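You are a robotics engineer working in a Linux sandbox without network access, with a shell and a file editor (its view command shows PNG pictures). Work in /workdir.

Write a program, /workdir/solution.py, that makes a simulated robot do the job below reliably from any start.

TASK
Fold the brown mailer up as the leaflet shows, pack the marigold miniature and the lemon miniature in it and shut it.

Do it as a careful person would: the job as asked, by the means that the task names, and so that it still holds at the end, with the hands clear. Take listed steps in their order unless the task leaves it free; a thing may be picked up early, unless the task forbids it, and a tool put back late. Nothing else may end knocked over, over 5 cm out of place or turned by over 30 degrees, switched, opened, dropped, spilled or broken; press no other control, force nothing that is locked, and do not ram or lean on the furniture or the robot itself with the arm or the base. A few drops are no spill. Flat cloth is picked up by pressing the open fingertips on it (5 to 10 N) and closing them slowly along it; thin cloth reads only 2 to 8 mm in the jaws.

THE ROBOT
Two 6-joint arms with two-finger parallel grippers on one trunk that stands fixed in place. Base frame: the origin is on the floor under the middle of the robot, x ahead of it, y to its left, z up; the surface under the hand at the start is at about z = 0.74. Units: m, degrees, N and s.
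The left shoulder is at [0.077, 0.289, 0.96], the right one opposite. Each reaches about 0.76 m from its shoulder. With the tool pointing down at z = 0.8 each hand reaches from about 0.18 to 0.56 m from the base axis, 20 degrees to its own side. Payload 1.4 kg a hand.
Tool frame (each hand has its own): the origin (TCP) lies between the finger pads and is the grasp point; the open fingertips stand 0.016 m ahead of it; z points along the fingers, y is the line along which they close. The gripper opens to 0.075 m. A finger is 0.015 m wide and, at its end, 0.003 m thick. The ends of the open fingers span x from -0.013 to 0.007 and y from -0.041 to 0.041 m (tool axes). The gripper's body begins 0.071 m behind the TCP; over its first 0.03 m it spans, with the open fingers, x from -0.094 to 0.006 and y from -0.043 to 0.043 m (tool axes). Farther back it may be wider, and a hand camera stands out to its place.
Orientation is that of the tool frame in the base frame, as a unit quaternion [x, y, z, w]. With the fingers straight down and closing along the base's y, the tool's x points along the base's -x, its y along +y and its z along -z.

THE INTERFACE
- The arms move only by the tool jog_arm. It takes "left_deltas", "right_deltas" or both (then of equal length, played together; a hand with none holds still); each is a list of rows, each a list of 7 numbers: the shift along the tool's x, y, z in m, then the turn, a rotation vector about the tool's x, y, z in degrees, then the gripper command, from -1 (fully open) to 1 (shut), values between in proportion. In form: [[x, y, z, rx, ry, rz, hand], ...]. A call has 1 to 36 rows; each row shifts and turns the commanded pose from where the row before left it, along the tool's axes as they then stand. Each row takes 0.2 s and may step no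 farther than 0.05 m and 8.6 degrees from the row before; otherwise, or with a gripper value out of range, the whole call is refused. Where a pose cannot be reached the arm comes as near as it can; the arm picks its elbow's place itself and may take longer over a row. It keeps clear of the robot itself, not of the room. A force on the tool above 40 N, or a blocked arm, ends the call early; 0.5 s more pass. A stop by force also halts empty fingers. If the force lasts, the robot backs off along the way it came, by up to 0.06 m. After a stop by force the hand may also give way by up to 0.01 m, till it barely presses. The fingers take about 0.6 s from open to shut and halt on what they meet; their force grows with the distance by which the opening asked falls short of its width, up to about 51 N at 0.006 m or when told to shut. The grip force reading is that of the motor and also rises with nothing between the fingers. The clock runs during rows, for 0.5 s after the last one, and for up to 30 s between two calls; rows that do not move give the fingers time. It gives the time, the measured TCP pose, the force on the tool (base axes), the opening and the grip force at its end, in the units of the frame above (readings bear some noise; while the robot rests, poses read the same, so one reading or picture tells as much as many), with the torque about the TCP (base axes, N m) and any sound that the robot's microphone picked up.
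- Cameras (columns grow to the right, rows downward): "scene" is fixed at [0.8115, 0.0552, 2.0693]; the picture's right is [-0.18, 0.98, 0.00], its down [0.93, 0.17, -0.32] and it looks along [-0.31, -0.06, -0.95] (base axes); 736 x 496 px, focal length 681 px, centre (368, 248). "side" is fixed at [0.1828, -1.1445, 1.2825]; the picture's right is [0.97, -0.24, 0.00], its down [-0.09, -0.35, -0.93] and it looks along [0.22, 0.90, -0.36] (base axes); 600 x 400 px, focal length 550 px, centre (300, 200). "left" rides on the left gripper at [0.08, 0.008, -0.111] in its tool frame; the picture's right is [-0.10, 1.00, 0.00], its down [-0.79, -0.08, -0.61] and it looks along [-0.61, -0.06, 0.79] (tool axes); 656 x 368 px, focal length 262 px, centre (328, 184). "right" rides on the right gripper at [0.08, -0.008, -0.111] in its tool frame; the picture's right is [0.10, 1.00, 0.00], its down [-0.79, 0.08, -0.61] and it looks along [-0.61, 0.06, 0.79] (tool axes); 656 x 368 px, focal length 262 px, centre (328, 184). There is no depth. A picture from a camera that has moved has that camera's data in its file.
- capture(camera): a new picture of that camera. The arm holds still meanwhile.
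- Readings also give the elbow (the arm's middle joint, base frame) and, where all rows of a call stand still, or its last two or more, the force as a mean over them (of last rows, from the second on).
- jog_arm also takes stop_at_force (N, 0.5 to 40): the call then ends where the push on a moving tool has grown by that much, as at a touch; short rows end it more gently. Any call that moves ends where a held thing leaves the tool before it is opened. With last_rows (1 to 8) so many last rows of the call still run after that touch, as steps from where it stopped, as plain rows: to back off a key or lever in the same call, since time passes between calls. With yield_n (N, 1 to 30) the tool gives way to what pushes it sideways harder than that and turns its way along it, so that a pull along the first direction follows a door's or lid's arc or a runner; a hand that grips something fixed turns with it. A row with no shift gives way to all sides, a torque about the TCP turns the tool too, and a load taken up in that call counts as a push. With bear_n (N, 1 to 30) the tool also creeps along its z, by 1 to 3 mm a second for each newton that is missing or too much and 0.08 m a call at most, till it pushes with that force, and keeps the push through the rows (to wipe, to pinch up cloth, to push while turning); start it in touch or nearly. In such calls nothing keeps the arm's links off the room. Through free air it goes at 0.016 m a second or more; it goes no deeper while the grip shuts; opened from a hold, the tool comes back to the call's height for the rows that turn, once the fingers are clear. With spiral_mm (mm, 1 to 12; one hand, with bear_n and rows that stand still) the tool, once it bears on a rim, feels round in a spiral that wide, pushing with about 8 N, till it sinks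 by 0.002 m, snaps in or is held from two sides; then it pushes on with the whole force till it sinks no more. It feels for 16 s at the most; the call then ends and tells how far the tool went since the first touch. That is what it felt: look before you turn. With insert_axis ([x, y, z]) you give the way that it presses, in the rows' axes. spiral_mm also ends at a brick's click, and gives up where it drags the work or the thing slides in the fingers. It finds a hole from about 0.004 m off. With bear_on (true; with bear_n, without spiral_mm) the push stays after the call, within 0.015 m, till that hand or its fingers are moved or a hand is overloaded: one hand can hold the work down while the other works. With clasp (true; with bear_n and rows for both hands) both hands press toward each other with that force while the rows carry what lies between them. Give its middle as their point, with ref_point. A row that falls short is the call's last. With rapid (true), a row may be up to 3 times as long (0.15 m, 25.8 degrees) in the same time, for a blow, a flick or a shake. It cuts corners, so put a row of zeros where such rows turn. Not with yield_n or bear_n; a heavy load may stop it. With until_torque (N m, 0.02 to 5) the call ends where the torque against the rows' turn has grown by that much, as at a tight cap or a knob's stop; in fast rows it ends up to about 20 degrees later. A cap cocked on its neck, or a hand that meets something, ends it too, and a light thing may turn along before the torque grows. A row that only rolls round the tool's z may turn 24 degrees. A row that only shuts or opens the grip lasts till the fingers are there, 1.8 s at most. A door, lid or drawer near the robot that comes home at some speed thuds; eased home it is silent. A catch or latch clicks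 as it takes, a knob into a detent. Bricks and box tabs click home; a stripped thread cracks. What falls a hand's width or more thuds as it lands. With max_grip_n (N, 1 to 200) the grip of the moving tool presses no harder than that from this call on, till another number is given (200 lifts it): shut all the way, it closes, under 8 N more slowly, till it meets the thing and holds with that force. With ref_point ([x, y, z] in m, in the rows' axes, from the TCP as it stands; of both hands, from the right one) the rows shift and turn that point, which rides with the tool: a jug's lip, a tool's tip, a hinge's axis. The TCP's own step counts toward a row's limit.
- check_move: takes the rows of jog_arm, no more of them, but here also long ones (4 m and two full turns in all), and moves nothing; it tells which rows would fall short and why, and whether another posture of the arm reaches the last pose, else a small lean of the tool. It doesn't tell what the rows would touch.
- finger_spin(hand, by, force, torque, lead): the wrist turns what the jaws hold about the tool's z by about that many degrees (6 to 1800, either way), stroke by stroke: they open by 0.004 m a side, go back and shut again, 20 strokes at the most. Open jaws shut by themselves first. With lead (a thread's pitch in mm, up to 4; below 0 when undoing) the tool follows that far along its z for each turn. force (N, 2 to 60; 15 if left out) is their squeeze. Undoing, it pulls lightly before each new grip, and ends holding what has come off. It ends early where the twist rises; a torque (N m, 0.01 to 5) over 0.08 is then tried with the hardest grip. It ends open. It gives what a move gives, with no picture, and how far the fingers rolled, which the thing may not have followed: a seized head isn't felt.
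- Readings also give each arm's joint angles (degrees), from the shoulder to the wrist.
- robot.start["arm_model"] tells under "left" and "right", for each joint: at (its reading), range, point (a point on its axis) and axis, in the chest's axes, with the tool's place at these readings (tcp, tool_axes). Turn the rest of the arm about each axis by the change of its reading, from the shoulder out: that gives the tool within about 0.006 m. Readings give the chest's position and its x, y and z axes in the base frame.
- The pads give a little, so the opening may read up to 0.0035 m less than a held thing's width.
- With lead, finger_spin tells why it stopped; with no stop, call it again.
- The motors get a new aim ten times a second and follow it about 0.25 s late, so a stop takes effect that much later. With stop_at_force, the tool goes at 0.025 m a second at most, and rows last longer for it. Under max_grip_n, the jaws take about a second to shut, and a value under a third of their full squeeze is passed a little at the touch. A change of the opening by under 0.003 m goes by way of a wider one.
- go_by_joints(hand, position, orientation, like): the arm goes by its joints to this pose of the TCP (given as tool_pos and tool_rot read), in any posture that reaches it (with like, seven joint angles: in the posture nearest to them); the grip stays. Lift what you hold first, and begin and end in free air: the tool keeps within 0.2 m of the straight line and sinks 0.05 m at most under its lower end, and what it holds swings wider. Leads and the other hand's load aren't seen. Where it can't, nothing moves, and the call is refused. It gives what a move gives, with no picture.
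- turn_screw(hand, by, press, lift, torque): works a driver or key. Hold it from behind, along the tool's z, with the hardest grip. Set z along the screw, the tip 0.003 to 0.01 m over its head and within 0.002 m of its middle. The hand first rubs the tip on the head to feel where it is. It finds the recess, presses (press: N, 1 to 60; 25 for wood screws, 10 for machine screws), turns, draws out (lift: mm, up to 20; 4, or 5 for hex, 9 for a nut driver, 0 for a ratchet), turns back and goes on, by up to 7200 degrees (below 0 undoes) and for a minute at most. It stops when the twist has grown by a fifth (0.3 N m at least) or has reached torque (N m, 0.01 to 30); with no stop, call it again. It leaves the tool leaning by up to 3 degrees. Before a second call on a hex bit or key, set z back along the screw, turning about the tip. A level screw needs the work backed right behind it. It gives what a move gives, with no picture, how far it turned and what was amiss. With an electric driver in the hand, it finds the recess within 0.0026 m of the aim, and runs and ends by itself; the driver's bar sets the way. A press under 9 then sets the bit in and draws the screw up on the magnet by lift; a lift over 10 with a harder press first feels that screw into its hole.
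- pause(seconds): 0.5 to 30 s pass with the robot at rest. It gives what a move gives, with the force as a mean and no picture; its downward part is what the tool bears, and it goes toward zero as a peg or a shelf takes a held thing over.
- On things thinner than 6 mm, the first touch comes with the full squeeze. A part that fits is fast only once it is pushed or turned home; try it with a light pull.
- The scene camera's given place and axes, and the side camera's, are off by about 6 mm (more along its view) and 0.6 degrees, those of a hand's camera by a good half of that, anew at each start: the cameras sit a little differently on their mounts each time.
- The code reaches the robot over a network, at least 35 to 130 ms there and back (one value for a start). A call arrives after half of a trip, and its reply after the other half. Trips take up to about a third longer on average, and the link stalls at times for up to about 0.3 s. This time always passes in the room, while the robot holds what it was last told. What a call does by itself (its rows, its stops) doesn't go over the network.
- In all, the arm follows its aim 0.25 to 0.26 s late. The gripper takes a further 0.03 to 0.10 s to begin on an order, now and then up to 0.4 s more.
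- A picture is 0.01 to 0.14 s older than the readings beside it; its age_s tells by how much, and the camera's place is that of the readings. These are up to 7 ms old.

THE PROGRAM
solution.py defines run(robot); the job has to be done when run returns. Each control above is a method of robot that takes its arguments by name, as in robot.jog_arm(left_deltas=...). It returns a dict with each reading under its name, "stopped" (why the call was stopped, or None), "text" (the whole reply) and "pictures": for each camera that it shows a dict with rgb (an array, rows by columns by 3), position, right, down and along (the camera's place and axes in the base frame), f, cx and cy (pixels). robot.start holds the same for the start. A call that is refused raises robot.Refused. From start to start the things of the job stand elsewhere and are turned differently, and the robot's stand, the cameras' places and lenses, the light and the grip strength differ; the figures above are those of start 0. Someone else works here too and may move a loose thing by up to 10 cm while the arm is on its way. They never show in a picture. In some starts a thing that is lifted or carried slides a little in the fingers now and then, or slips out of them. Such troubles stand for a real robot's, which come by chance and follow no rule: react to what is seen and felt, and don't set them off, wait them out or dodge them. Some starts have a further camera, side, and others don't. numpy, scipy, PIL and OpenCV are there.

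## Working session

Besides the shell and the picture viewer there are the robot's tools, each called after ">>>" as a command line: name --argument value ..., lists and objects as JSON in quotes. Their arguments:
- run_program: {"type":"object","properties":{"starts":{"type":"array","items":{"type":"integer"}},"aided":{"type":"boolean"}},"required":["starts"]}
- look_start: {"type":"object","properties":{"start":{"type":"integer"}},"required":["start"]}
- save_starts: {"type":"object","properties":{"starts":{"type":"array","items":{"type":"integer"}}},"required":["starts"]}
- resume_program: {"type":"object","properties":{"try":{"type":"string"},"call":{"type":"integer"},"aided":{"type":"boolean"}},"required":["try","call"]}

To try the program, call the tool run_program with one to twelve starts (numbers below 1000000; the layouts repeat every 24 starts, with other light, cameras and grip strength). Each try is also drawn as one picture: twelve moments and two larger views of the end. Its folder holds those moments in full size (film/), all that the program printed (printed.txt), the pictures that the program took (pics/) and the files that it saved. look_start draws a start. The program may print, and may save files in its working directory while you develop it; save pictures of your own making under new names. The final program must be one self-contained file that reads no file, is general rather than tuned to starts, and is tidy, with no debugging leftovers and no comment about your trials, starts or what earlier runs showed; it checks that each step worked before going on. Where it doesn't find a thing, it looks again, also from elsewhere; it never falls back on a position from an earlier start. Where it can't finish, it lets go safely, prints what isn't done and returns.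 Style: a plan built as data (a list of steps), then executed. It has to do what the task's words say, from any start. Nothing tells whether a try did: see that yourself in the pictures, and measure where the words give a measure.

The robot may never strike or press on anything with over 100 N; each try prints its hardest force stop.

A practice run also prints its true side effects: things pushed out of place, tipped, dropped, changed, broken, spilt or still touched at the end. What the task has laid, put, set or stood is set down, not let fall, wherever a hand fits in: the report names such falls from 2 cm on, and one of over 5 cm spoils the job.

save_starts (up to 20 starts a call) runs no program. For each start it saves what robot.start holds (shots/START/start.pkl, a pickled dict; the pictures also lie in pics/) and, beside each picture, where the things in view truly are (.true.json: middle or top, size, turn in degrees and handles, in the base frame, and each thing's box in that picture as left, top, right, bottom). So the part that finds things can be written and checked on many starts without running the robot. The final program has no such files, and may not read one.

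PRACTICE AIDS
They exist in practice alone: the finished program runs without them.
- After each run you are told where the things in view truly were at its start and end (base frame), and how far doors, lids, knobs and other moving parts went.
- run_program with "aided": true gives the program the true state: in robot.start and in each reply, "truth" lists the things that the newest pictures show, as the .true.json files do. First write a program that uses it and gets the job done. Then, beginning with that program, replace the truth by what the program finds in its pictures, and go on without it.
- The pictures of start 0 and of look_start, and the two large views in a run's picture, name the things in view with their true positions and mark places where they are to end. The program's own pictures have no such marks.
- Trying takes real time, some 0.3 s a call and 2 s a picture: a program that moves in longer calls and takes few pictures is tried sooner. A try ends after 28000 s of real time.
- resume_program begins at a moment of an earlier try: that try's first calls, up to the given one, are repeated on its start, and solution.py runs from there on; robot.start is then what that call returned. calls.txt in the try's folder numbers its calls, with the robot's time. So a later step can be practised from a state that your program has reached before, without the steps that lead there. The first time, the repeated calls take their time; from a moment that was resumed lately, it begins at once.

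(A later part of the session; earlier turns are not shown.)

```bash
cd /workdir; cat dev/lib.py dev/sim.py off/t.py; cat o.sh z.py; cat solution.py
```

```text
import numpy as np, time, pickle, json, os
from scipy.spatial.transform import Rotation as Rot
np.set_printoptions(precision=4,suppress=True,linewidth=200)
A=np.array
def P(*a):
    with open('out.txt','a') as f: print(*a,file=f)
def loadlog(d):
    o=[]
    with open(d+'/log.pkl','rb') as f:
        while True:
            try: o.append(pickle.load(f))
            except EOFError: return o
HANDS=('left','right')
SG={'left':1,'right':-1}
LIM=A([[-148,173],[-88,118],[2,175],[-88,88],[2,178],[-118,118]],float)
def unit(v): v=A(v,float); return v/np.linalg.norm(v)
def rot(axis,deg): return Rot.from_rotvec(unit(axis)*np.radians(deg)).as_matrix()
def Rz(d): return rot([0,0,1],d)
def Ry(d): return rot([0,1,0],d)
def Rx(d): return rot([1,0,0],d)
def frame(z,x):
    z=unit(z); x=A(x,float); x=unit(x-z*(x@z)); return np.c_[x,np.cross(z,x),z]
def rv(R): return np.degrees(Rot.from_matrix(R).as_rotvec())
def fk(h,q,chain=False):
    s=SG[h]; R=Rz(-s*q[0]); p=A([0.06,s*0.3,0.96])+R@[0.02,0,0]; C=[p]
    R=R@Ry(q[1]); p=p+R@[0,0,0.264]; C.append(p)
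    R=R@Ry(q[2]); p=p+R@[-0.06,0,0.245]; C.append(p)
    R=R@Ry(q[3]); p=p+R@[0,0,0.0733]; C.append(p)
    R=R@Rx(-(q[4]-90)*s)@Rz(-s*q[5]); p=p+R@[0.044,0,0.167]
    return (p,R,C) if chain else (p,R)
def ik(h,p,R):
    "joint angles, and the least margin to a limit in degrees (below 0: out of reach)"
    s=SG[h]; w=A(p)-R@[0.044,0,0.167]-[0.06,s*0.3,0.96]
    az=np.degrees(np.arctan2(w[1],w[0])); Ra=Rz(-az)@R; z=Ra[:,2]
    t5=np.degrees(np.arcsin(-z[1])); ph=np.degrees(np.arctan2(z[0],z[2]))%360
    M=(Ry(ph)@Rx(t5)).T@Ra; t6=np.degrees(np.arctan2(M[1,0],M[0,0]))
    r=np.hypot(w[0],w[1])-0.02-0.0733*np.sin(np.radians(ph)); hh=w[2]-0.0733*np.cos(np.radians(ph))
    a,b=0.264,np.hypot(0.06,0.245); d=np.hypot(r,hh)
    c=(d*d-a*a-b*b)/(2*a*b); e=np.arccos(np.clip(c,-1,1))
    q2=np.degrees(np.arctan2(r,hh)-np.arctan2(b*np.sin(e),a+b*np.cos(e))); q3=np.degrees(e+np.arctan2(0.06,0.245))
    q=A([-s*az,q2,q3,ph-q2-q3,90-s*t5,-s*t6])
    m=min((q-LIM[:,0]).min(),(LIM[:,1]-q).min(),(a+b-d)*1000-8)
    return q,m
LAG=A([0.08,0.2,0.12,0.58,0.62,0.65])
KP=A([300,450,250,13,15,15.])
def pushing(h,tip,p,R,f):
    "the command under which the fingertip, held at its place, exerts the force f"
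    q,mg=ik(h,p,R); d=R.T@(tip-p); at=lambda q:(lambda p,R:p+R@d)(*fk(h,q))
    J=A([(at(q+0.01*e)-at(q))/np.radians(0.01) for e in np.eye(6)])
    return fk(h,q+np.degrees(J@f/KP)) if mg>0 else (p,R)
def interp(p0,R0,p1,R1,t):
    return p0+(p1-p0)*t, R0@Rot.from_rotvec(Rot.from_matrix(R0.T@R1).as_rotvec()*t).as_matrix()
PARTS={'front wall':'F','back wall':'B','lid':'L','tuck flap':'T','left front ear':'lfe','right front ear':'rfe','left back ear':'lbe','right back ear':'rbe','left outer wall':'lo','left wall top':'lt','left inner wall':'li','right outer wall':'ro','right wall top':'rt','right inner wall':'ri','left lid wing':'lw','right lid wing':'rw'}
HINGE={'F':(None,(0,-53.5),(-1,0)),'B':(None,(0,53.5),(1,0)),'L':('B',(0,107.6),(1,0)),'T':('L',(0,212.1),(1,0))}; MID={'F':(0,-80),'B':(0,80.5),'L':(0,160),'T':(0,236)}
for s_,k_ in((1,'r'),(-1,'l')):
    for n_,p_,u_,m_ in(('fe','F',88.3,(111.5,-79)),('be','B',88.3,(111.5,79)),('w','L',82.4,(102.5,161)),('o',None,90.8,(118,0)),('t',k_+'o',144.9,(147,0)),('i',k_+'t',149.5,(176,0))):
        HINGE[k_+n_]=(p_,(s_*u_,0),(0,-s_)); MID[k_+n_]=(s_*m_[0],m_[1])
def chain(k): return [] if k is None else [k]+chain(HINGE[k][0])
def place(k,a,p):
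    p=A([*p,0.])
    for n in chain(k): _,o,ax=HINGE[n]; o=A([*o,0]); p=o+rot([*ax,0],a.get(n,0))@(p-o)
    return p
class Halt(Exception): pass
class Bot:
    def __init__(s,robot,state=None):
        s.robot=robot; s.r=dict(robot.start); s.n=0
        if 'left_tool_pos' not in s.r: s.r.update(robot.pause(seconds=0.5))
        s.cmd={h:s.pose(h) for h in HANDS}; s.g={h:(1-2*s.r[h+'_opening']/0.075) if s.r[h+'_opening']>0.002 else 1 for h in HANDS}
        s.g={h:float(np.clip(g,-1,1)) for h,g in s.g.items()}
        if state:
            run,n=state; e=[e for e in loadlog('/workdir/runs/'+run) if e['n']==n][0]; s.cmd=e['cmd']; s.n=n
            if 'g' in e: s.g=e['g']
        s.sent=dict(s.cmd); s.side={h:np.zeros(6) for h in HANDS}
        if state and 'sent' in e: s.sent=e['sent']; s.side=e['side']
    def pose(s,h): return A(s.r[h+'_tool_pos']),Rot.from_quat(s.r[h+'_tool_rot']).as_matrix()
    def rebase(s,*hs):
        for h in hs: s.cmd[h]=s.sent[h]=s.pose(h); s.side[h]=np.zeros(6)
    def lead(s,h,p,R):
        "the command that runs ahead of the wanted pose by what the joints' friction holds back"
        q,mg=ik(h,p,R); s.side[h]=np.clip(s.side[h]+(q-ik(h,*s.cmd[h])[0])/LAG*1.5,-1,1); s.cmd[h]=(p,R)
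        return fk(h,q+LAG*s.side[h]) if mg>0 else (p,R)
    def F(s,h): return A(s.r[h+'_ft_force'])
    def take(s,r):
        s.r.update(r); s.n+=1
        if r.get('stopped'): P('   STOP:',r['stopped'])
        e={k:v for k,v in r.items() if k not in('pictures','text')}; e['cmd']=dict(s.cmd); e['n']=s.n; e['g']=dict(s.g); e['sent']=dict(s.sent); e['side']=dict(s.side)
        with open('log.pkl','ab') as f: pickle.dump(e,f)
        extra=[l for l in r['text'].split('\n') if l and not l.startswith(('stopped in','time','left_','right_','chest','truth','taken','stops so far')) and 'joints allow' not in l]
        if extra: P('   >>',extra)
        return r
    def path(s,h,wps,step,ang):
        step=min(step,0.04); ang=min(ang,6)
        p,R=s.cmd[h]; g=s.g[h]; out=[]
        for w in wps:
            p1=A(w[0],float) if w[0] is not None else p; R1=w[1] if len(w)>1 and w[1] is not None else R
            if len(w)>2 and w[2] is not None: g=w[2]
            n=int(max(1,np.ceil(np.linalg.norm(p1-p)/step-1e-6),np.ceil(np.linalg.norm(rv(R.T@R1))/ang-1e-6)))
            for i in range(1,n+1): out.append((*interp(p,R,p1,R1,i/n),g))
            p,R=p1,R1
        return out
    def play(s,paths,**kw):
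        n=max(len(v) for v in paths.values())
        paths={h:v+[v[-1]]*(n-len(v)) for h,v in paths.items()}
        for h,v in paths.items():
            m=min((ik(h,p,R)[1],i) for i,(p,R,g) in enumerate(v))
            if m[0]<0: P('   UNREACHABLE',h,m,v[m[1]][0],ik(h,*v[m[1]][:2])[0].round(0)); s.halt()
        for k in range(0,n,36):
            args={}
            for h,v in paths.items():
                p,R=s.sent[h]; rows=[]
                for p1,R1,g in v[k:k+36]:
                    p1,R1=s.lead(h,p1,R1); rows.append([float(x) for x in (*R.T@(p1-p),*rv(R.T@R1),g)]); p,R=p1,R1
                args[h+'_deltas']=rows; s.sent[h]=(p,R); s.g[h]=g
            r=s.take(s.robot.jog_arm(**args,**kw))
            if 'out of reach' in r['text']: raise Halt
            if r['stopped']:
                s.rebase(*paths)
                if 'stop_at_force' not in kw and 'held thing' not in r['stopped']: raise Halt
                break
        return r
    def halt(s):
        if not hasattr(s.robot,'hands_gap'): raise Halt
    def move(s,h,*wps,step=0.03,ang=7,**kw): return s.play({h:s.path(h,wps,step,ang)},**kw)
    def go(s,h,p=None,R=None,g=None,**kw): return s.move(h,(p,R,g),**kw)
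    def both(s,l,r,step=0.03,ang=7,**kw): return s.play({'left':s.path('left',l,step,ang),'right':s.path('right',r,step,ang)},**kw)
    def by(s,h,d,**kw): return s.go(h,s.cmd[h][0]+A(d),**kw)
    def snap(s,*cams):
        for c in cams: r=s.take(s.robot.capture(camera=c))
        return r['pictures'][c]
    def thing(s,name):
        for t in s.r.get('truth',[]):
            if t['name']==name: return t
    def box(s):
        t=s.thing('brown mailer'); return A(t['centre']),Rz(t['yaw'])
    def ang(s):
        T={PARTS[t['name'][13:]]:t for t in s.r.get('truth',[]) if 'now' in t}; a={k:t['now'] for k,t in T.items()}; bx=s.thing('brown mailer')
        if not hasattr(s,'known'): s.known={}
        s.known.update(a)
        if bx and bx['tilt']<3 and 'R' not in bx:
            miss=sorted({p for k in T for p in chain(k) if p not in a}); c,B=s.box()
            if miss:
                from scipy.optimize import least_squares
                x0=A([s.known.get(k,0) for k in miss],float)
                def res(x): g={**a,**dict(zip(miss,x))}; return np.r_[np.concatenate([place(k,g,MID[k])-1000*B.T@(A(t['centre'])-c) for k,t in T.items()]),0.01*(x-x0)]
                s.known.update(zip(miss,least_squares(res,x0).x))
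        return dict(s.known)
    def say(s,tag='',*hs):
        t=s.thing('brown mailer'); o=f"[{s.n} {s.r['time']:.0f}s] {tag} "
        if t: o+=f"box {t['centre']} {t['yaw']} t{t['tilt']} "
        o+=' '.join(f'{k}={v:.0f}' for k,v in sorted(s.ang().items()) if abs(v)>0.6)
        for h in hs:
            p,R=s.pose(h); o+=f" | {h[0]} {(p*1000).round(1)} e{((p-s.cmd[h][0])*1000).round(1)} F{s.F(h)}"
        P(o)
D=frame([0,0,-1],[-1,0,0])
def touch(b,h,p,R,g=None,force=6,start=0.012,depth=0.012,step=0.002):
    "lower the TCP toward p until the upward force passes force"
    p=A(p,float); b.move(h,(p+[0,0,start+0.015],R,g),(p+[0,0,start],))
    z=start-0.005
    while z>-depth:
        b.go(h,p+[0,0,z]); f=b.F(h)[2]
        if f>force: break
        z-=step if f<4 else max(0.001,(force+0.5-f)/1800)
    return z

def resync(b,h,p,R):
    b.take(b.robot.go_by_joints(hand=h,position=[float(x) for x in p],orientation=[float(x) for x in Rot.from_matrix(R).as_quat()])); b.cmd[h]=b.sent[h]=(A(p,float),R)
def variant(): return int(os.getcwd().split('start')[-1])//24

def guard(f):
    def run(robot):
        try: f(robot)
        except Halt: P('HALT')
        except robot.Refused as e: P('REFUSED',str(e)[:300])
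    return run
"offline stand-in for the robot: own arm + box model, for designing motions"
import numpy as np, mujoco, cv2, copy
from lib import *
def mir(P): return [(-u,v) for u,v in P]
def flip(P): return [(u,-v) for u,v in P]
def rect(u,v0,v1): return [(-u,v0),(u,v0),(u,v1),(-u,v1)]
EAR=[(88.3,55.5),(135,55.5),(138,59),(138,89.5),(112,104.5),(88.3,106.3)]
WING=[(82.4,109.5),(95,113),(106,121),(116,133),(123,144),(129,156),(129,192),(82.4,208.5)]
TUCK=[(-78.5,212.1),(78.5,212.1),(78.5,242),(73,255),(60,261),(-60,261),(-73,255),(-78.5,242)]
PAN={'base':(None,None,None,[(-90,-53),(90,-53),(90,53),(-90,53)],0),
 'F':('base',(0,-53.5),(-1,0),rect(88.3,-106.7,-53.5),176),'B':('base',(0,53.5),(1,0),rect(88.3,53.5,107.6),176),
 'L':('B',(0,107.6),(1,0),rect(82.4,107.6,212.1),165),'T':('L',(0,212.1),(1,0),TUCK,157)}
for s,k in((1,'r'),(-1,'l')):
    m=(lambda P:P) if s>0 else mir
    PAN[k+'fe']=('F',(s*88.3,0),(0,-s),m(flip(EAR)),51); PAN[k+'be']=('B',(s*88.3,0),(0,-s),m(EAR),51); PAN[k+'w']=('L',(s*82.4,0),(0,-s),m(WING),100)
    PAN[k+'o']=('base',(s*90.8,0),(0,-s),m([(90.8,-54.3),(144.9,-54.3),(144.9,54.3),(90.8,54.3)]),107)
    PAN[k+'t']=(k+'o',(s*144.9,0),(0,-s),m([(144.9,-52),(149.5,-51.3),(149.5,51.3),(144.9,52)]),104)
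    PAN[k+'i']=(k+'t',(s*149.5,0),(0,-s),m([(149.5,-51),(202.3,-48.5),(202.3,48.5),(149.5,51)]),102)
TH=1.5; STICKY=('T','ri','li','F')
FING=[(x,y,z) for z,x0,t in((16,-7,3),(-10,-24,7),(-71,-90,20)) for x in(x0,6) for y in(0,t)]
f=lambda P:' '.join('%.5f'%(x/1000) for p in P for x in p)
def xml(c,yaw,mu,minis):
    assets=''
    def body(n):
        nonlocal assets
        par,pv,ax,poly,ln=PAN[n]; assets+=f'<mesh name="{n}" vertex="{f([(u,v,z) for u,v in poly for z in(-TH/2,TH/2)])}"/>'
        j='<freejoint/>' if par is None else f'<joint name="{n}" pos="{f([(*pv,0)])}" axis="{ax[0]} {ax[1]} 0" range="-90 178" limited="true" armature="4e-6" damping="{ln*(4e-5 if n=="B" else 1.5e-5)}" frictionloss="{ln*17e-5}" solimpfriction="0.995 0.999 0.001" solreffriction="0.003 1"/>'
        at=f'pos="{c[0]} {c[1]} {0.74+TH/2000}" euler="0 0 {yaw}"' if par is None else ''
        return f'<body name="{n}" {at}>{j}<geom name="{n}" type="mesh" mesh="{n}" density="330" friction="{1.6 if n in STICKY else mu}"/>'+''.join(body(k) for k in PAN if PAN[k][0]==n)+'</body>'
    box=body('base'); arms=''; act=''
    for s in(1,-1): assets+=f'<mesh name="fing{s}" vertex="{f([(x,s*y,z) for x,y,z in FING])}"/>'
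    for h in HANDS:
        s=SG[h]; ct='contype="2" conaffinity="1"'; G='gravcomp="1"'; I=lambda m:f'<inertial pos="0 0 0.05" mass="{m}" diaginertia="0.002 0.002 0.002"/>'
        J=lambda i,ax,fr:f'<joint name="{h}{i}" axis="{ax}" frictionloss="{fr}" armature="0.03"/>'
        fing=''.join(f'<body {G}><joint name="{h}f{k}" type="slide" axis="0 {k} 0" armature="0.3" damping="30"/><geom name="{h[0]}.fing{k}" type="mesh" mesh="fing{k}" mass="0.03" friction="0.7" {ct}/></body>' for k in(1,-1))
        arms+=f'''<body pos="0.06 {s*0.3} 0.96" {G}>{J(0,f"0 0 {-s}",0.35)}{I(0.2)}<body pos="0.02 0 0" {G}>{J(1,"0 1 0",1.2)}{I(0.8)}<geom name="{h[0]}.upper" type="capsule" fromto="0 0 0 0 0 0.264" size="0.035" {ct}/>
<body pos="0 0 0.264" {G}>{J(2,"0 1 0",0.5)}{I(0.6)}<geom name="{h[0]}.fore" type="capsule" fromto="-0.06 0 0 -0.06 0 0.245" size="0.033" {ct}/>
<body pos="-0.06 0 0.245" {G}>{J(3,"0 1 0",0.14)}{I(0.3)}<geom name="{h[0]}.j4" type="capsule" fromto="0 0 0 0 0 0.07" size="0.033" {ct}/><geom name="{h[0]}.j5" type="capsule" fromto="0 0 0.0733 -0.055 0 0.0733" size="0.03" {ct}/>
<body pos="0 0 0.0733" {G}>{J(4,f"{-s} 0 0",0.16)}{I(0.2)}<body {G}>{J(5,f"0 0 {-s}",0.17)}{I(0.3)}<body name="{h}" pos="0.044 0 0.167" {G}><body name="{h}true" {G}>{I(0.01)}
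<geom name="{h[0]}.slab" type="box" pos="-0.044 0 -0.086" size="0.05 0.043 0.015" {ct}/><geom name="{h[0]}.motor" type="cylinder" pos="-0.044 0 -0.14" size="0.032 0.04" {ct}/>
<geom name="{h[0]}.cam" type="box" pos="0.086 {s*0.008} -0.119" size="0.012 0.012 0.012" {ct}/><geom name="{h[0]}.stalk" type="capsule" fromto="-0.02 0 -0.125 0.08 {s*0.008} -0.122" size="0.004" {ct}/>{fing}</body></body></body></body></body></body></body></body>'''
        act+=''.join(f'<position joint="{h}{i}" kp="{kp}" kv="{kv}"/>' for i,(kp,kv) in enumerate(((250,8),(400,14),(250,12),(13,1.2),(15,1),(15,1))))
        act+=''.join(f'<position name="{h}f{k}" joint="{h}f{k}" kp="17000" forcerange="-51 51"/>' for k in(1,-1))
    ms=''.join(f'<body name="m{i}" pos="{p[0]} {p[1]} 0.748" euler="0 0 {p[2]}"><freejoint/><geom name="m{i}" type="box" size="0.026 0.037 0.008" mass="0.03" friction="0.6"/></body>' for i,p in enumerate(minis))
    eq=''.join(f'<joint name="lock{k}" joint1="{k}" polycoef="1.5708 0 0 0 0" active="false"/>' for k in('ro','rt','ri','lo','lt','li'))
    return f'''<mujoco><option timestep="0.001" integrator="implicitfast" cone="elliptic" impratio="20" noslip_iterations="2"/><default><geom solref="0.003 1" solimp="0.97 0.995 0.0005"/></default><asset>{assets}</asset>
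<worldbody><geom name="table" type="plane" size="2 2 1" pos="0 0 0.74" friction="0.7" conaffinity="3"/>{box}{ms}{arms}</worldbody><actuator>{act}</actuator><equality>{eq}</equality></mujoco>'''
NAME={v:k for k,v in PARTS.items()}
class Fake:
    class Refused(Exception): pass
    def __init__(s,c=(0.41,0.0),yaw=-90,seed=None,ang=None,err=1.0,minis=()):
        rng=np.random.default_rng(seed); s.rng=rng; e=0 if seed is None else err
        s.m=m=mujoco.MjModel.from_xml_string(xml(c,yaw,0.5+e*rng.uniform(-.1,.15),minis)); s.d=d=mujoco.MjData(m)
        s.K=[k for k in PAN if k!='base']; s.qa=A([m.joint(k).qposadr[0] for k in s.K]); s.ji=A([m.joint(k).id for k in s.K]); s.ln=A([PAN[k][4] for k in s.K])/1000
        s.mx=np.zeros(len(s.K)); s.th0=np.zeros(len(s.K)); s.ratio=0.53*(1+e*rng.uniform(-.05,.05)); s.cmd={}; s.g={}; s.touch={}; s.gap=(9,''); s.snaps=[]; s.marg=(999,)
        for k,a in (ang or {}).items():
            i=s.K.index(k); s.mx[i]=a/s.ratio/1.2+10 if a>0 else 0; s.th0[i]=a-min(9,a/6); d.qpos[s.qa[i]]=np.radians(a)
        s.aq={h:A([m.joint(h+str(i)).qposadr[0] for i in range(6)]) for h in HANDS}; s.av={h:A([m.joint(h+str(i)).dofadr[0] for i in range(6)]) for h in HANDS}
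        for n,h in enumerate(HANDS):
            s.cmd[h]=(A([0.3,SG[h]*0.35,0.97]),D); s.g[h]=1; q=s.q(h,*s.cmd[h]); d.qpos[s.aq[h]]=q; d.ctrl[8*n:8*n+6]=q
            m.body(h+'true').pos[:]=e*rng.normal(size=3)*[0.002,0.002,0.001]; m.body(h+'true').quat[:]=np.roll(Rot.from_rotvec(e*rng.normal(size=3)*0.04).as_quat(),1)
        s.aim=d.ctrl.copy(); s.run(0.3); s.start=s.reply()
    def q(s,h,p,R):
        q,mg=ik(h,p,R); s.marg=min(s.marg,(round(float(mg)),h[0],*[int(x) for x in q])); q=np.clip(q,LIM[:,0],LIM[:,1]); q[4]-=90; return np.radians(q)
    def crease(s):
        a=np.degrees(s.d.qpos[s.qa]); s.mx=np.maximum(s.mx,abs(a)); mx=np.maximum(s.mx,10); w=mx-s.ratio*(mx-10); k=0.62*s.ln*(1+0.003*mx)/w; band=0.17*s.ln/k
        for sg in(1,-1):
            x=sg*a; p=sg*s.th0; full=lambda r:np.minimum(np.maximum(r*(x-10)-band,0),x-w) if r==s.ratio else np.where(x>10,r*(x-10)-band,-999)
            p=np.maximum(p,np.minimum(x-w-band*(x>10)*0,np.maximum(s.ratio*(x-10)-band,0))); p+=np.maximum(0,full(s.ratio*1.2)-p)*0.005/2.2; s.th0=sg*p
        s.m.jnt_stiffness[s.ji]=np.degrees(k); s.m.qpos_spring[s.qa]=np.radians(s.th0)
        A_=dict(zip(s.K,a))
        for n,k in enumerate('rl'):
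            if abs(A_[k+'o']-90)<7 and abs(A_[k+'o']+A_[k+'t']+A_[k+'i']-270)<4 and A_[k+'t']>55: s.d.eq_active[3*n:3*n+3]=1
    def run(s,T):
        m,d=s.m,s.d
        for i in range(int(round(T/0.005))):
            k=np.tile([0.035]*6+[0.03]*2,2); d.ctrl[:]+=(s.aim-d.ctrl)*k; s.crease(); mujoco.mj_step(m,d,5)
            if i%10==0:
                for j,c in enumerate(d.contact):
                    a,b=m.geom(c.geom1).name,m.geom(c.geom2).name
                    if '.' in a or '.' in b:
                        F=np.zeros(6); mujoco.mj_contactForce(m,d,j,F); key=':'.join(sorted((a,b),key=lambda x:'.' not in x)).replace('fing1','f').replace('fing-1','f'); s.touch[key]=max(s.touch.get(key,0),F[0])
    def hands_gap(s):
        G={h:[i for i in range(s.m.ngeom) if s.m.geom(i).name.startswith(h+'.')] for h in 'lr'}
        return min((round(1000*(mujoco.mj_geomDistance(s.m,s.d,a,b,0.12,None) or 0.12)),s.m.geom(a).name+'/'+s.m.geom(b).name) for a in G['l'] for b in G['r'])
    def jog_arm(s,left_deltas=None,right_deltas=None,max_grip_n=None,**kw):
        rows={h:r for h,r in(('left',left_deltas),('right',right_deltas)) if r}
        for h in rows:
            if max_grip_n:
                for k in(1,-1): s.m.actuator(f'{h}f{k}').forcerange[0]=-min(51,max_grip_n)
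        for i in range(len(next(iter(rows.values())))):
            for half in(0,1):
                for h,r in rows.items():
                    p,R=s.cmd[h]; x=A(r[i]); n=8*HANDS.index(h); t=0.5+half/2
                    c=(p+R@x[:3]*t,R@Rot.from_rotvec(np.radians(x[3:6])*t).as_matrix()); s.aim[n:n+6]=s.q(h,*c); s.aim[n+6:n+8]=0.0375*(1-x[6])/2-(0.003 if x[6]>=1 else 0)*(s.opening(h)>0.0005)
                    if half: s.cmd[h]=c
                s.run(0.1)
            g=s.hands_gap(); s.gap=min(s.gap,g) if s.gap[1] else g
        s.run(0.5); return s.reply()
    def opening(s,h): return float(sum(s.d.joint(f'{h}f{k}').qpos[0] for k in(1,-1)))
    def pause(s,seconds): s.run(seconds); return s.reply()
    def capture(s,camera): r=s.reply(); r['pictures']={camera:None}; return r
    def reply(s):
        m,d=s.m,s.d; r={'time':d.time,'stopped':None,'text':'','pictures':{}}
        for n,h in enumerate(HANDS):
            b=d.body(h); r[h+'_tool_pos']=b.xpos.copy(); r[h+'_tool_rot']=np.roll(b.xquat,-1); r[h+'_opening']=max(0,s.opening(h)); r[h+'_grasp_force']=abs(d.actuator_force[8*n+6])
            Jp,Jr=np.zeros((3,m.nv)),np.zeros((3,m.nv)); mujoco.mj_jacBody(m,d,Jp,Jr,b.id); J=np.vstack([Jp,Jr])[:,s.av[h]]
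            r[h+'_ft_force']=-np.linalg.lstsq(J.T,d.actuator_force[8*n:8*n+6],rcond=1e-3)[0][:3].round(1)
        b=d.body('base'); R=b.xmat.reshape(3,3)
        r['truth']=[{'name':'brown mailer','centre':[round(float(x),4) for x in b.xpos],'yaw':round(float(np.degrees(np.arctan2(R[1,0],R[0,0]))),1),'tilt':round(float(np.degrees(np.arccos(min(1,R[2,2]))))),'R':R.copy()}]
        r['truth']+=[{'name':'brown mailer '+NAME[k],'now':round(float(np.degrees(d.qpos[q])),1)} for k,q in zip(s.K,s.qa)]
        return r
    def report(s):
        o=' '.join(f'{k}={v:.0f}' for k,v in s.touch.items())+f' | gap{s.gap[0]}{" "+s.gap[1] if s.gap[0]<25 else ""} lim{s.marg[:2] if s.marg[0]>15 else s.marg}'; s.touch={}; s.gap=(9,''); s.marg=(999,); return o
    def shapes(s):
        from scipy.spatial import ConvexHull
        m,d=s.m,s.d; out=[]
        for i in range(m.ngeom):
            g=m.geom(i); t=g.type[0]; z=g.size
            if t==0 or g.name[2:] in('upper',): continue
            if t==7: k=g.dataid[0]; V=m.mesh_vert[m.mesh_vertadr[k]:m.mesh_vertadr[k]+m.mesh_vertnum[k]]
            elif t==6: V=A([[a,b,c] for a in(-1,1) for b in(-1,1) for c in(-1,1)])*z
            else: V=A([[z[0]*np.cos(a),z[0]*np.sin(a),c*z[1]] for a in np.arange(10)*0.628 for c in(-1,1)])
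            V=V@d.geom_xmat[i].reshape(3,3).T+d.geom_xpos[i]; H=ConvexHull(V)
            out.append((V,H.simplices,H.equations[:,:3],(150,90,80) if g.name[:2]=='l.' else (80,130,80) if g.name[:2]=='r.' else (200,200,255) if g.name[0]=='m' else (110,170,220)))
        return out
    def shot(s,tag=''): s.snaps.append((tag,s.shapes(),s.d.body('base').xpos.copy()))
    def sheet(s,path='/workdir/v/a.jpg',views=((-25,35),),cols=4,size=360,span=0.46,only=None):
        T=[]
        for tag,sh,c in (s.snaps if only is None else [s.snaps[i] for i in only]):
            for az,el in views:
                a,e=np.radians([az,el]); al=A([np.cos(a)*np.cos(e),-np.sin(a)*np.cos(e),-np.sin(e)]); rt=unit(np.cross(al,[0,0,1])); dn=np.cross(al,rt)
                im=np.full((size,size,3),235,'u1'); Z=np.full((size,size),9.0)
                for V,S,N,col in sh:
                    Q=(V-c-[0.02,0,0.06])@np.c_[rt,dn,al]; px=Q[:,:2]*size/span+size/2
                    for tri,n in zip(S,N):
                        if n@al>-1e-3: continue
                        x0,y0=np.clip(px[tri].min(0).astype(int),0,size); x1,y1=np.clip(px[tri].max(0).astype(int)+2,0,size)
                        if x1<=x0 or y1<=y0: continue
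                        mk=np.zeros((y1-y0,x1-x0),'u1'); cv2.fillConvexPoly(mk,((px[tri]-[x0,y0])*16).astype('i4'),1,shift=4)
                        try: w=np.linalg.solve(np.c_[px[tri],np.ones(3)],Q[tri,2])
                        except Exception: continue
                        zz=np.clip(w[0]*np.arange(x0,x1)[None]+w[1]*np.arange(y0,y1)[:,None]+w[2],Q[tri,2].min(),Q[tri,2].max()); k=(mk>0)&(zz<Z[y0:y1,x0:x1])
                        Z[y0:y1,x0:x1][k]=zz[k]; im[y0:y1,x0:x1][k]=np.clip(A(col)*(0.75+0.35*(n@unit([-0.5,-0.3,0.8]))),0,255)
                im[np.abs(cv2.Laplacian(np.minimum(Z,1),cv2.CV_64F))>0.004]=40; cv2.putText(im,tag,(4,14),0,0.45,(0,0,200),1); T.append(im)
        T+=[T[0]*0]*(-len(T)%cols); cv2.imwrite(path,np.vstack([np.hstack(T[i:i+cols]) for i in range(0,len(T),cols)]))
import sys,os; sys.path.insert(0,'/workdir/dev'); os.chdir('/workdir/off')
from sim import *
import lib,mot; lib.P=mot.P=print
a=dict(yaw=-90,x=0.41,y=0,seed=None,ang=None,only=None,views=((-25,35),),cols=4,size=330,span=0.46,err=1,minis=())
for s in sys.argv[2:]: k,v=s.split('=',1); a[k]=eval(v)
if os.path.exists('log.pkl'): os.remove('log.pkl')
r=Fake(c=(a['x'],a['y']),yaw=a['yaw'],seed=a['seed'],ang=a['ang'],err=a['err'],minis=a['minis']); m=mot.M(Bot(r),r)
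for st in sys.argv[1].split(','):
    n,*arg=st.split(':'); getattr(mot,n)(m,*[eval(x) if x[-1].isdigit() else x for x in arg])
if a['only']!=0: r.sheet(views=a['views'],only=a['only'],cols=a['cols'],size=a['size'],span=a['span'])
#!/bin/bash
n=$(ls /workdir/runs | tail -1 | cut -c1-3)
for d in /workdir/runs/${n}_*; do echo == $(basename $d); grep -v -e dragged -e caught -e relaxed -e '^\[[0-9 s]*\] up: *|' -e '^z0' $d/out.txt | cut -c1-${1:-130} | tail -${2:-60}; done
"z.py cam x0 y0 x1 y1 scale cols [last n]: crops of the last run's pictures"
import sys,cv2,glob,numpy as np
cam=sys.argv[1]; x0,y0,x1,y1=map(int,sys.argv[2:6]); k=float(sys.argv[6]); cols=int(sys.argv[7]); d=sys.argv[9] if len(sys.argv)>9 else sorted(glob.glob('runs/*'))[-1]
f=sorted(glob.glob(d+f'/pics/*{cam}.png'))[-int(sys.argv[8]):]
T=[]
for x in f:
    i=cv2.resize(cv2.imread(x)[y0:y1,x0:x1],None,fx=k,fy=k,interpolation=cv2.INTER_CUBIC if k>1 else cv2.INTER_AREA); i=(255*(i/255)**0.7).astype('u1'); cv2.putText(i,x.split('/')[-1][:3],(3,12),0,0.45,(0,255,255)); T.append(i)
T+=[T[0]*0]*(-len(T)%cols); cv2.imwrite('v/a.jpg',np.vstack([np.hstack(T[i:i+cols]) for i in range(0,len(T),cols)]))
import sys; sys.path.insert(0,'/workdir/dev')
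from mot import *
@guard
def run(robot):
    b=Bot(robot); rng=np.random.default_rng(2); c,B=b.box(); c=c+B@[0,0.04,0]; c[0]=min(c[0],0.46)
    b.both([([0.3,0.4,0.97],D,1)],[([0.3,-0.4,0.97],D,1)]); b.snap('scene')
    for h in HANDS:
        Q=[]
        while len(Q)<18:
            lu,lv=rng.uniform(-45,35),SG[h]*rng.uniform(-20,50)
            if np.hypot(lu,lv)>52: continue
            R=att(lu,lv,rng.uniform(0,360)); tip=A([c[0]+rng.uniform(-.1,.08),c[1]+SG[h]*rng.uniform(-.04,.16),rng.uniform(.81,.86)]); p=tip-R@[0,0,0.016]
            q,mg=ik(h,p,R); cam=p+R@[0.08,0,-0.111]; al=R@[-.61,0,.79]
            if mg>8 and q[2]>35 and al[2]<-0.5 and cam[2]>0.87 and tip[0]>0.33 and np.linalg.norm((cam+al*(cam[2]-0.74)/-al[2]-c)[:2])<0.14: Q.append(q)
        q0=ik(h,*b.cmd[h])[0]
        while Q:
            q=Q.pop(int(np.argmin([np.linalg.norm(x-q0) for x in Q])))
            W=[fk(h,q0+(q-q0)*t) for t in np.linspace(0,1,7)[1:]]; W=[(p+[0,0,max(0,0.825-p[2])],R) for p,R in W[:-1]]+W[-1:]
            b.move(h,*W,step=0.03); b.snap(h); q0=q
        qq=ik(h,A([0.3,SG[h]*0.4,0.97]),D)[0]; b.move(h,*[fk(h,q0+(qq-q0)*t) for t in np.linspace(0,1,7)[1:]])
    b.snap('scene')
```

```bash
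cd /workdir; cat off/cal2.py off/cal3.py off/v1.py
```

```text
import sys; sys.path.insert(0,'/workdir/dev')
from vis import *
OUT=pickle.load(open('/workdir/off/cal0.pkl','rb')); acc={}
for (run,h),Ds in OUT.items():
    H=np.zeros((4,4)); b=np.zeros(4)
    for d in Ds:
        def px(z):
            Q=(d['P']-d['pc']-z[3:6])@(d['Rc']@Rot.from_rotvec(z[:3]).as_matrix()); x=Q[:,:2]/Q[:,2:]; return x*(1+z[6]+z[7]*(x**2).sum(1,keepdims=True))*d['f']+d['c']+z[8:]
        x0=px(np.zeros(10)); J=A([((px(e)-x0)*d['N']).sum(1)/1e-5 for e in np.eye(10)*1e-5]).T; r=((d['x']-x0)*d['N']).sum(1); wt=(d['g']>.12)/(1+r**2)
        M=(J.T*wt)@J; v=(J.T*wt)@r; K=M[6:,:6]@np.linalg.inv(M[:6,:6]); H+=M[6:,6:]-K@M[:6,6:]; b+=v[6:]-K@v[:6]
        sc=np.linalg.norm(d['P']-d['pc'],axis=1)/d['f']*1000
        for k,ri,s,g in zip(d['k'],r,sc,d['g']):
            if g>.12 and abs(ri)<3: acc.setdefault((k[0].lstrip('lr') or k[0],round(abs(k[1])),round(k[2])),[]).append(ri*s)
    print(run,h,Ds[0]['f'],np.linalg.solve(H,b).round(4),np.sqrt(np.diag(np.linalg.inv(H))).round(4))
for p in('F','fe','o','i','be','w','T'): print(p,' '.join(f'{k[1]},{k[2]}:{np.median(v):.1f}' for k,v in sorted(acc.items(),key=lambda x:(x[0][2],x[0][1])) if k[0]==p and len(v)>20 and abs(np.median(v))>0.45))
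import sys; sys.argv=sys.argv[:1]; exec(open('/workdir/off/cal1.py').read().split('for keys in')[0])
for (run,h),Ds in OUT.items():
    for i,d in enumerate(Ds): d['q']=ik(h,d['p'],d['R'])[0]; d['G']=grav(h,d['q']); d['s']=np.sign(d['q']-Ds[i-1]['q']) if i else np.zeros(6); d['W']=np.linalg.cholesky(np.linalg.inv(d['C']+np.diag([.002**2]*3+[.0005**2]*3))).T
KS=list(OUT); own=['off','cam','base']
for sh in(['grav'],['grav','side'],['grav','side','gain']):
    sd=np.concatenate([SD[k] for k in own*len(KS)+sh]); n=18
    def un(x,i): y=x*sd; return dict(zip(own+sh,np.r_[y[i*n:i*n+n],y[n*len(KS):]].reshape(-1,6)))
    def r1(x,i):
        h=KS[i][1]; o=[]
        for d in OUT[KS[i]]: p,R=model(h,d,un(x,i))[:2]; o.append(d['W']@np.r_[Rot.from_matrix(d['Rc'].T@R).as_rotvec(),p-d['pc']])
        return np.concatenate(o)/1.5
    x=np.zeros(len(sd))
    for it in range(4):
        H=np.eye(len(x)); g=x.copy()
        for i in range(len(KS)):
            r=r1(x,i); idx=np.r_[i*n:i*n+n,n*len(KS):len(x)]; J=A([(r1(x+1e-4*np.eye(len(x))[j],i)-r)/1e-4 for j in idx]).T; wt=1/np.sqrt(1+r**2) if it else 1+0*r
            H[np.ix_(idx,idx)]+=(J.T*wt)@J; g[idx]+=(J.T*wt)@r
        x-=np.linalg.solve(H,g)
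    print({k:un(x,0)[k].round(3) for k in sh},(np.sqrt(np.diag(np.linalg.inv(H)))*sd)[n*len(KS):].round(2))
    for i,(run,h) in enumerate(KS):
        P=un(x,i); E=[]
        for d in OUT[run,h]:
            pc,Rc,p,R=model(h,d,P); tip=p+R@[0,0,.016]; E.append(np.r_[1000*(d['pc']+d['Rc']@Rc.T@(tip-pc)-tip),rv(d['Rc']@Rc.T)])
        print(run,h[0],np.sqrt((A(E)**2).mean(0)).round(1),P['off'].round(1),(P['cam'][:3]*1000).round(1),(P['base'][:3]*1000).round(1))
print(A([d['G'] for d in OUT[KS[0]]]).mean(0))
import sys,pickle,json,glob,time; sys.path.insert(0,'/workdir/dev')
from core import *
np.set_printoptions(precision=1,suppress=True)
class R: pass
for s in range(24):
    r=R(); r.start=pickle.load(open(f'/workdir/shots/{s}/start.pkl','rb')); link=Link(r); m=Mailer(); H=[Hand(link,n,m) for n in('left','right')]
    v=View(r.start['pictures']['scene']); [v.hide(solids_of(h,False)) for h in H]; t0=time.time(); sc,*p=find_blank(v); m.update(zip(('x','y','yaw'),p)); q=fit_mailer([v],m,dict(x=.02,y=.02,yaw=5))
    T=json.load(open(f'/workdir/shots/{s}/pics/000_scene.true.json')); T=T if isinstance(T,list) else T.get('things',T); t=[t for t in T if t['name']=='brown mailer'][0]
    print(s,'%.2f %.2f'%(sc,q),vec(1000*(m['x']-t['centre'][0]),1000*(m['y']-t['centre'][1]),wrap(m['yaw']-t['yaw'])),'%.1f'%(time.time()-t0),end=' |')
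```

```bash
cd /workdir; cat runs/*/out.txt 2>/dev/null | grep -h -e STOP -e '>>' | cut -c1-220 | sed 's/[0-9][0-9.]*/N/g' | sort | uniq -c | sort -rn | head -30; ls runs | tail -8; head -5 runs/052_start4/calls.txt; ls runs/052_start4; cat shots/4/pics/000_scene.true.json | head -c 1500
```

```text
     40    >> ['right hand out of reach, approached as far as the arm can: row N (row N: the arm would meet the other arm; short by N m and N degrees)']
     40    >> ['right hand out of reach, approached as far as the arm can: row N (row N: joint N at its end (N is at the shoulder); short by N m and N degrees)']
     17    >> ['stops so far: N, the hardest at N N']
      9    STOP: stopped in row N (left hand): the force on the tool passed its limit at N N (the readings are from after the stop); the commanded pose is now the measured one
      9    >> ['left hand out of reach, approached as far as the arm can: row N (row N: the arm would meet the other arm; short by N m and N degrees)']
      4    >> ['stopped in row N (left hand): the force on the tool passed its limit at N N (the readings are from after the stop); the commanded pose is now the measured one']
      4    >> ["right hand out of reach, approached as far as the arm can: row N (row N: the arm would meet the robot's body; short by N m and N degrees)"]
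      2    STOP: stopped in row N (right hand): the force on the tool passed its limit at N N (the readings are from after the stop); the commanded pose is now the measured one
      2    >> ['the left forearm leant on something, up to N N']
      2    >> ['right hand out of reach, approached as far as the arm can: row N (row N: the arm is stretched; short by N m and N degrees)']
      1    STOP: stopped in row N (right hand): the held thing left the tool; the commanded pose is now the measured one
      1    >> ['stops so far: N, the hardest at N N', 'stopped in row N (right hand): the force on the tool passed its limit at N N (the readings are from after the stop); the commanded pose is now the measured one']
      1    >> ['right hand out of reach, approached as far as the arm can: row N (row N: the arm would meet the other arm; short by N m and N degrees)', 'stops so far: N, the hardest at N N']
049_start4
050_start4
050_start5
051_start4
052_start1
052_start19
052_start28
052_start4
1 2.6 s jog_arm
2 2.7 s capture
3 5.8 s jog_arm
4 5.8 s capture
5 7.7 s jog_arm
calls.txt
film
film.png
log.pkl
pics
printed.txt
solution.py
{"time_s": 0.0, "things": [{"name": "brown mailer", "centre": [0.454, 0.009, 0.741], "size": [0.181, 0.107, 0.002], "yaw": -48.0, "tilt": 0, "foot_top_z": [0.74, 0.742], "box": [328, 256, 422, 365]}, {"name": "marigold miniature", "centre": [0.494, 0.405, 0.748], "size": [0.052, 0.074, 0.016], "yaw": 73.0, "tilt": 0, "foot_top_z": [0.74, 0.756], "box": [556, 227, 595, 268]}, {"name": "brown mailer inside", "top": [0.457, 0.012, 0.742], "size": [0.142, 0.081], "yaw": -48.0}, {"name": "lemon miniature", "centre": [0.462, -0.319, 0.748], "size": [0.052, 0.074, 0.016], "yaw": -31.0, "tilt": 0, "foot_top_z": [0.74, 0.756], "box": [177, 365, 228, 403]}, {"name":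 "brown mailer front wall", "centre": [0.394, -0.045, 0.741], "moves": "turns", "axis": [-0.67, 0.74, 0.0], "pivot": [0.414, -0.027, 0.741], "now": 0.0, "shut_open": [90.0, 0.0], "box": [302, 247, 369, 340]}, {"name": "brown mailer left front ear", "centre": [0.32, 0.038, 0.741], "handles": [[0.311, 0.055, 0.741]], "moves": "turns", "axis": [0.74, 0.67, 0.0], "pivot": [0.334, 0.02, 0.741], "now": -0.0, "shut_open": [90.0, 0.0], "box": [344, 229, 378, 256]}, {"name": "brown mailer right front ear", "centre": [0.47, -0.127, 0.741], "handles": [[0.485, -0.138, 0.741]], "moves": "turns", "axis": [-0.74, -0.67, 0.0], "pivot": [0.453, -0.111, 0.741], "now": -0.0, "shut_open": [90.0, 0.0], "box": [297, 328, 327, 363]}, {"name": "brown mailer left inner wall", "centre": [0.335, 0.139, 0.741], "handles": [[0.322, 0.153, 0.741]], "mov
```

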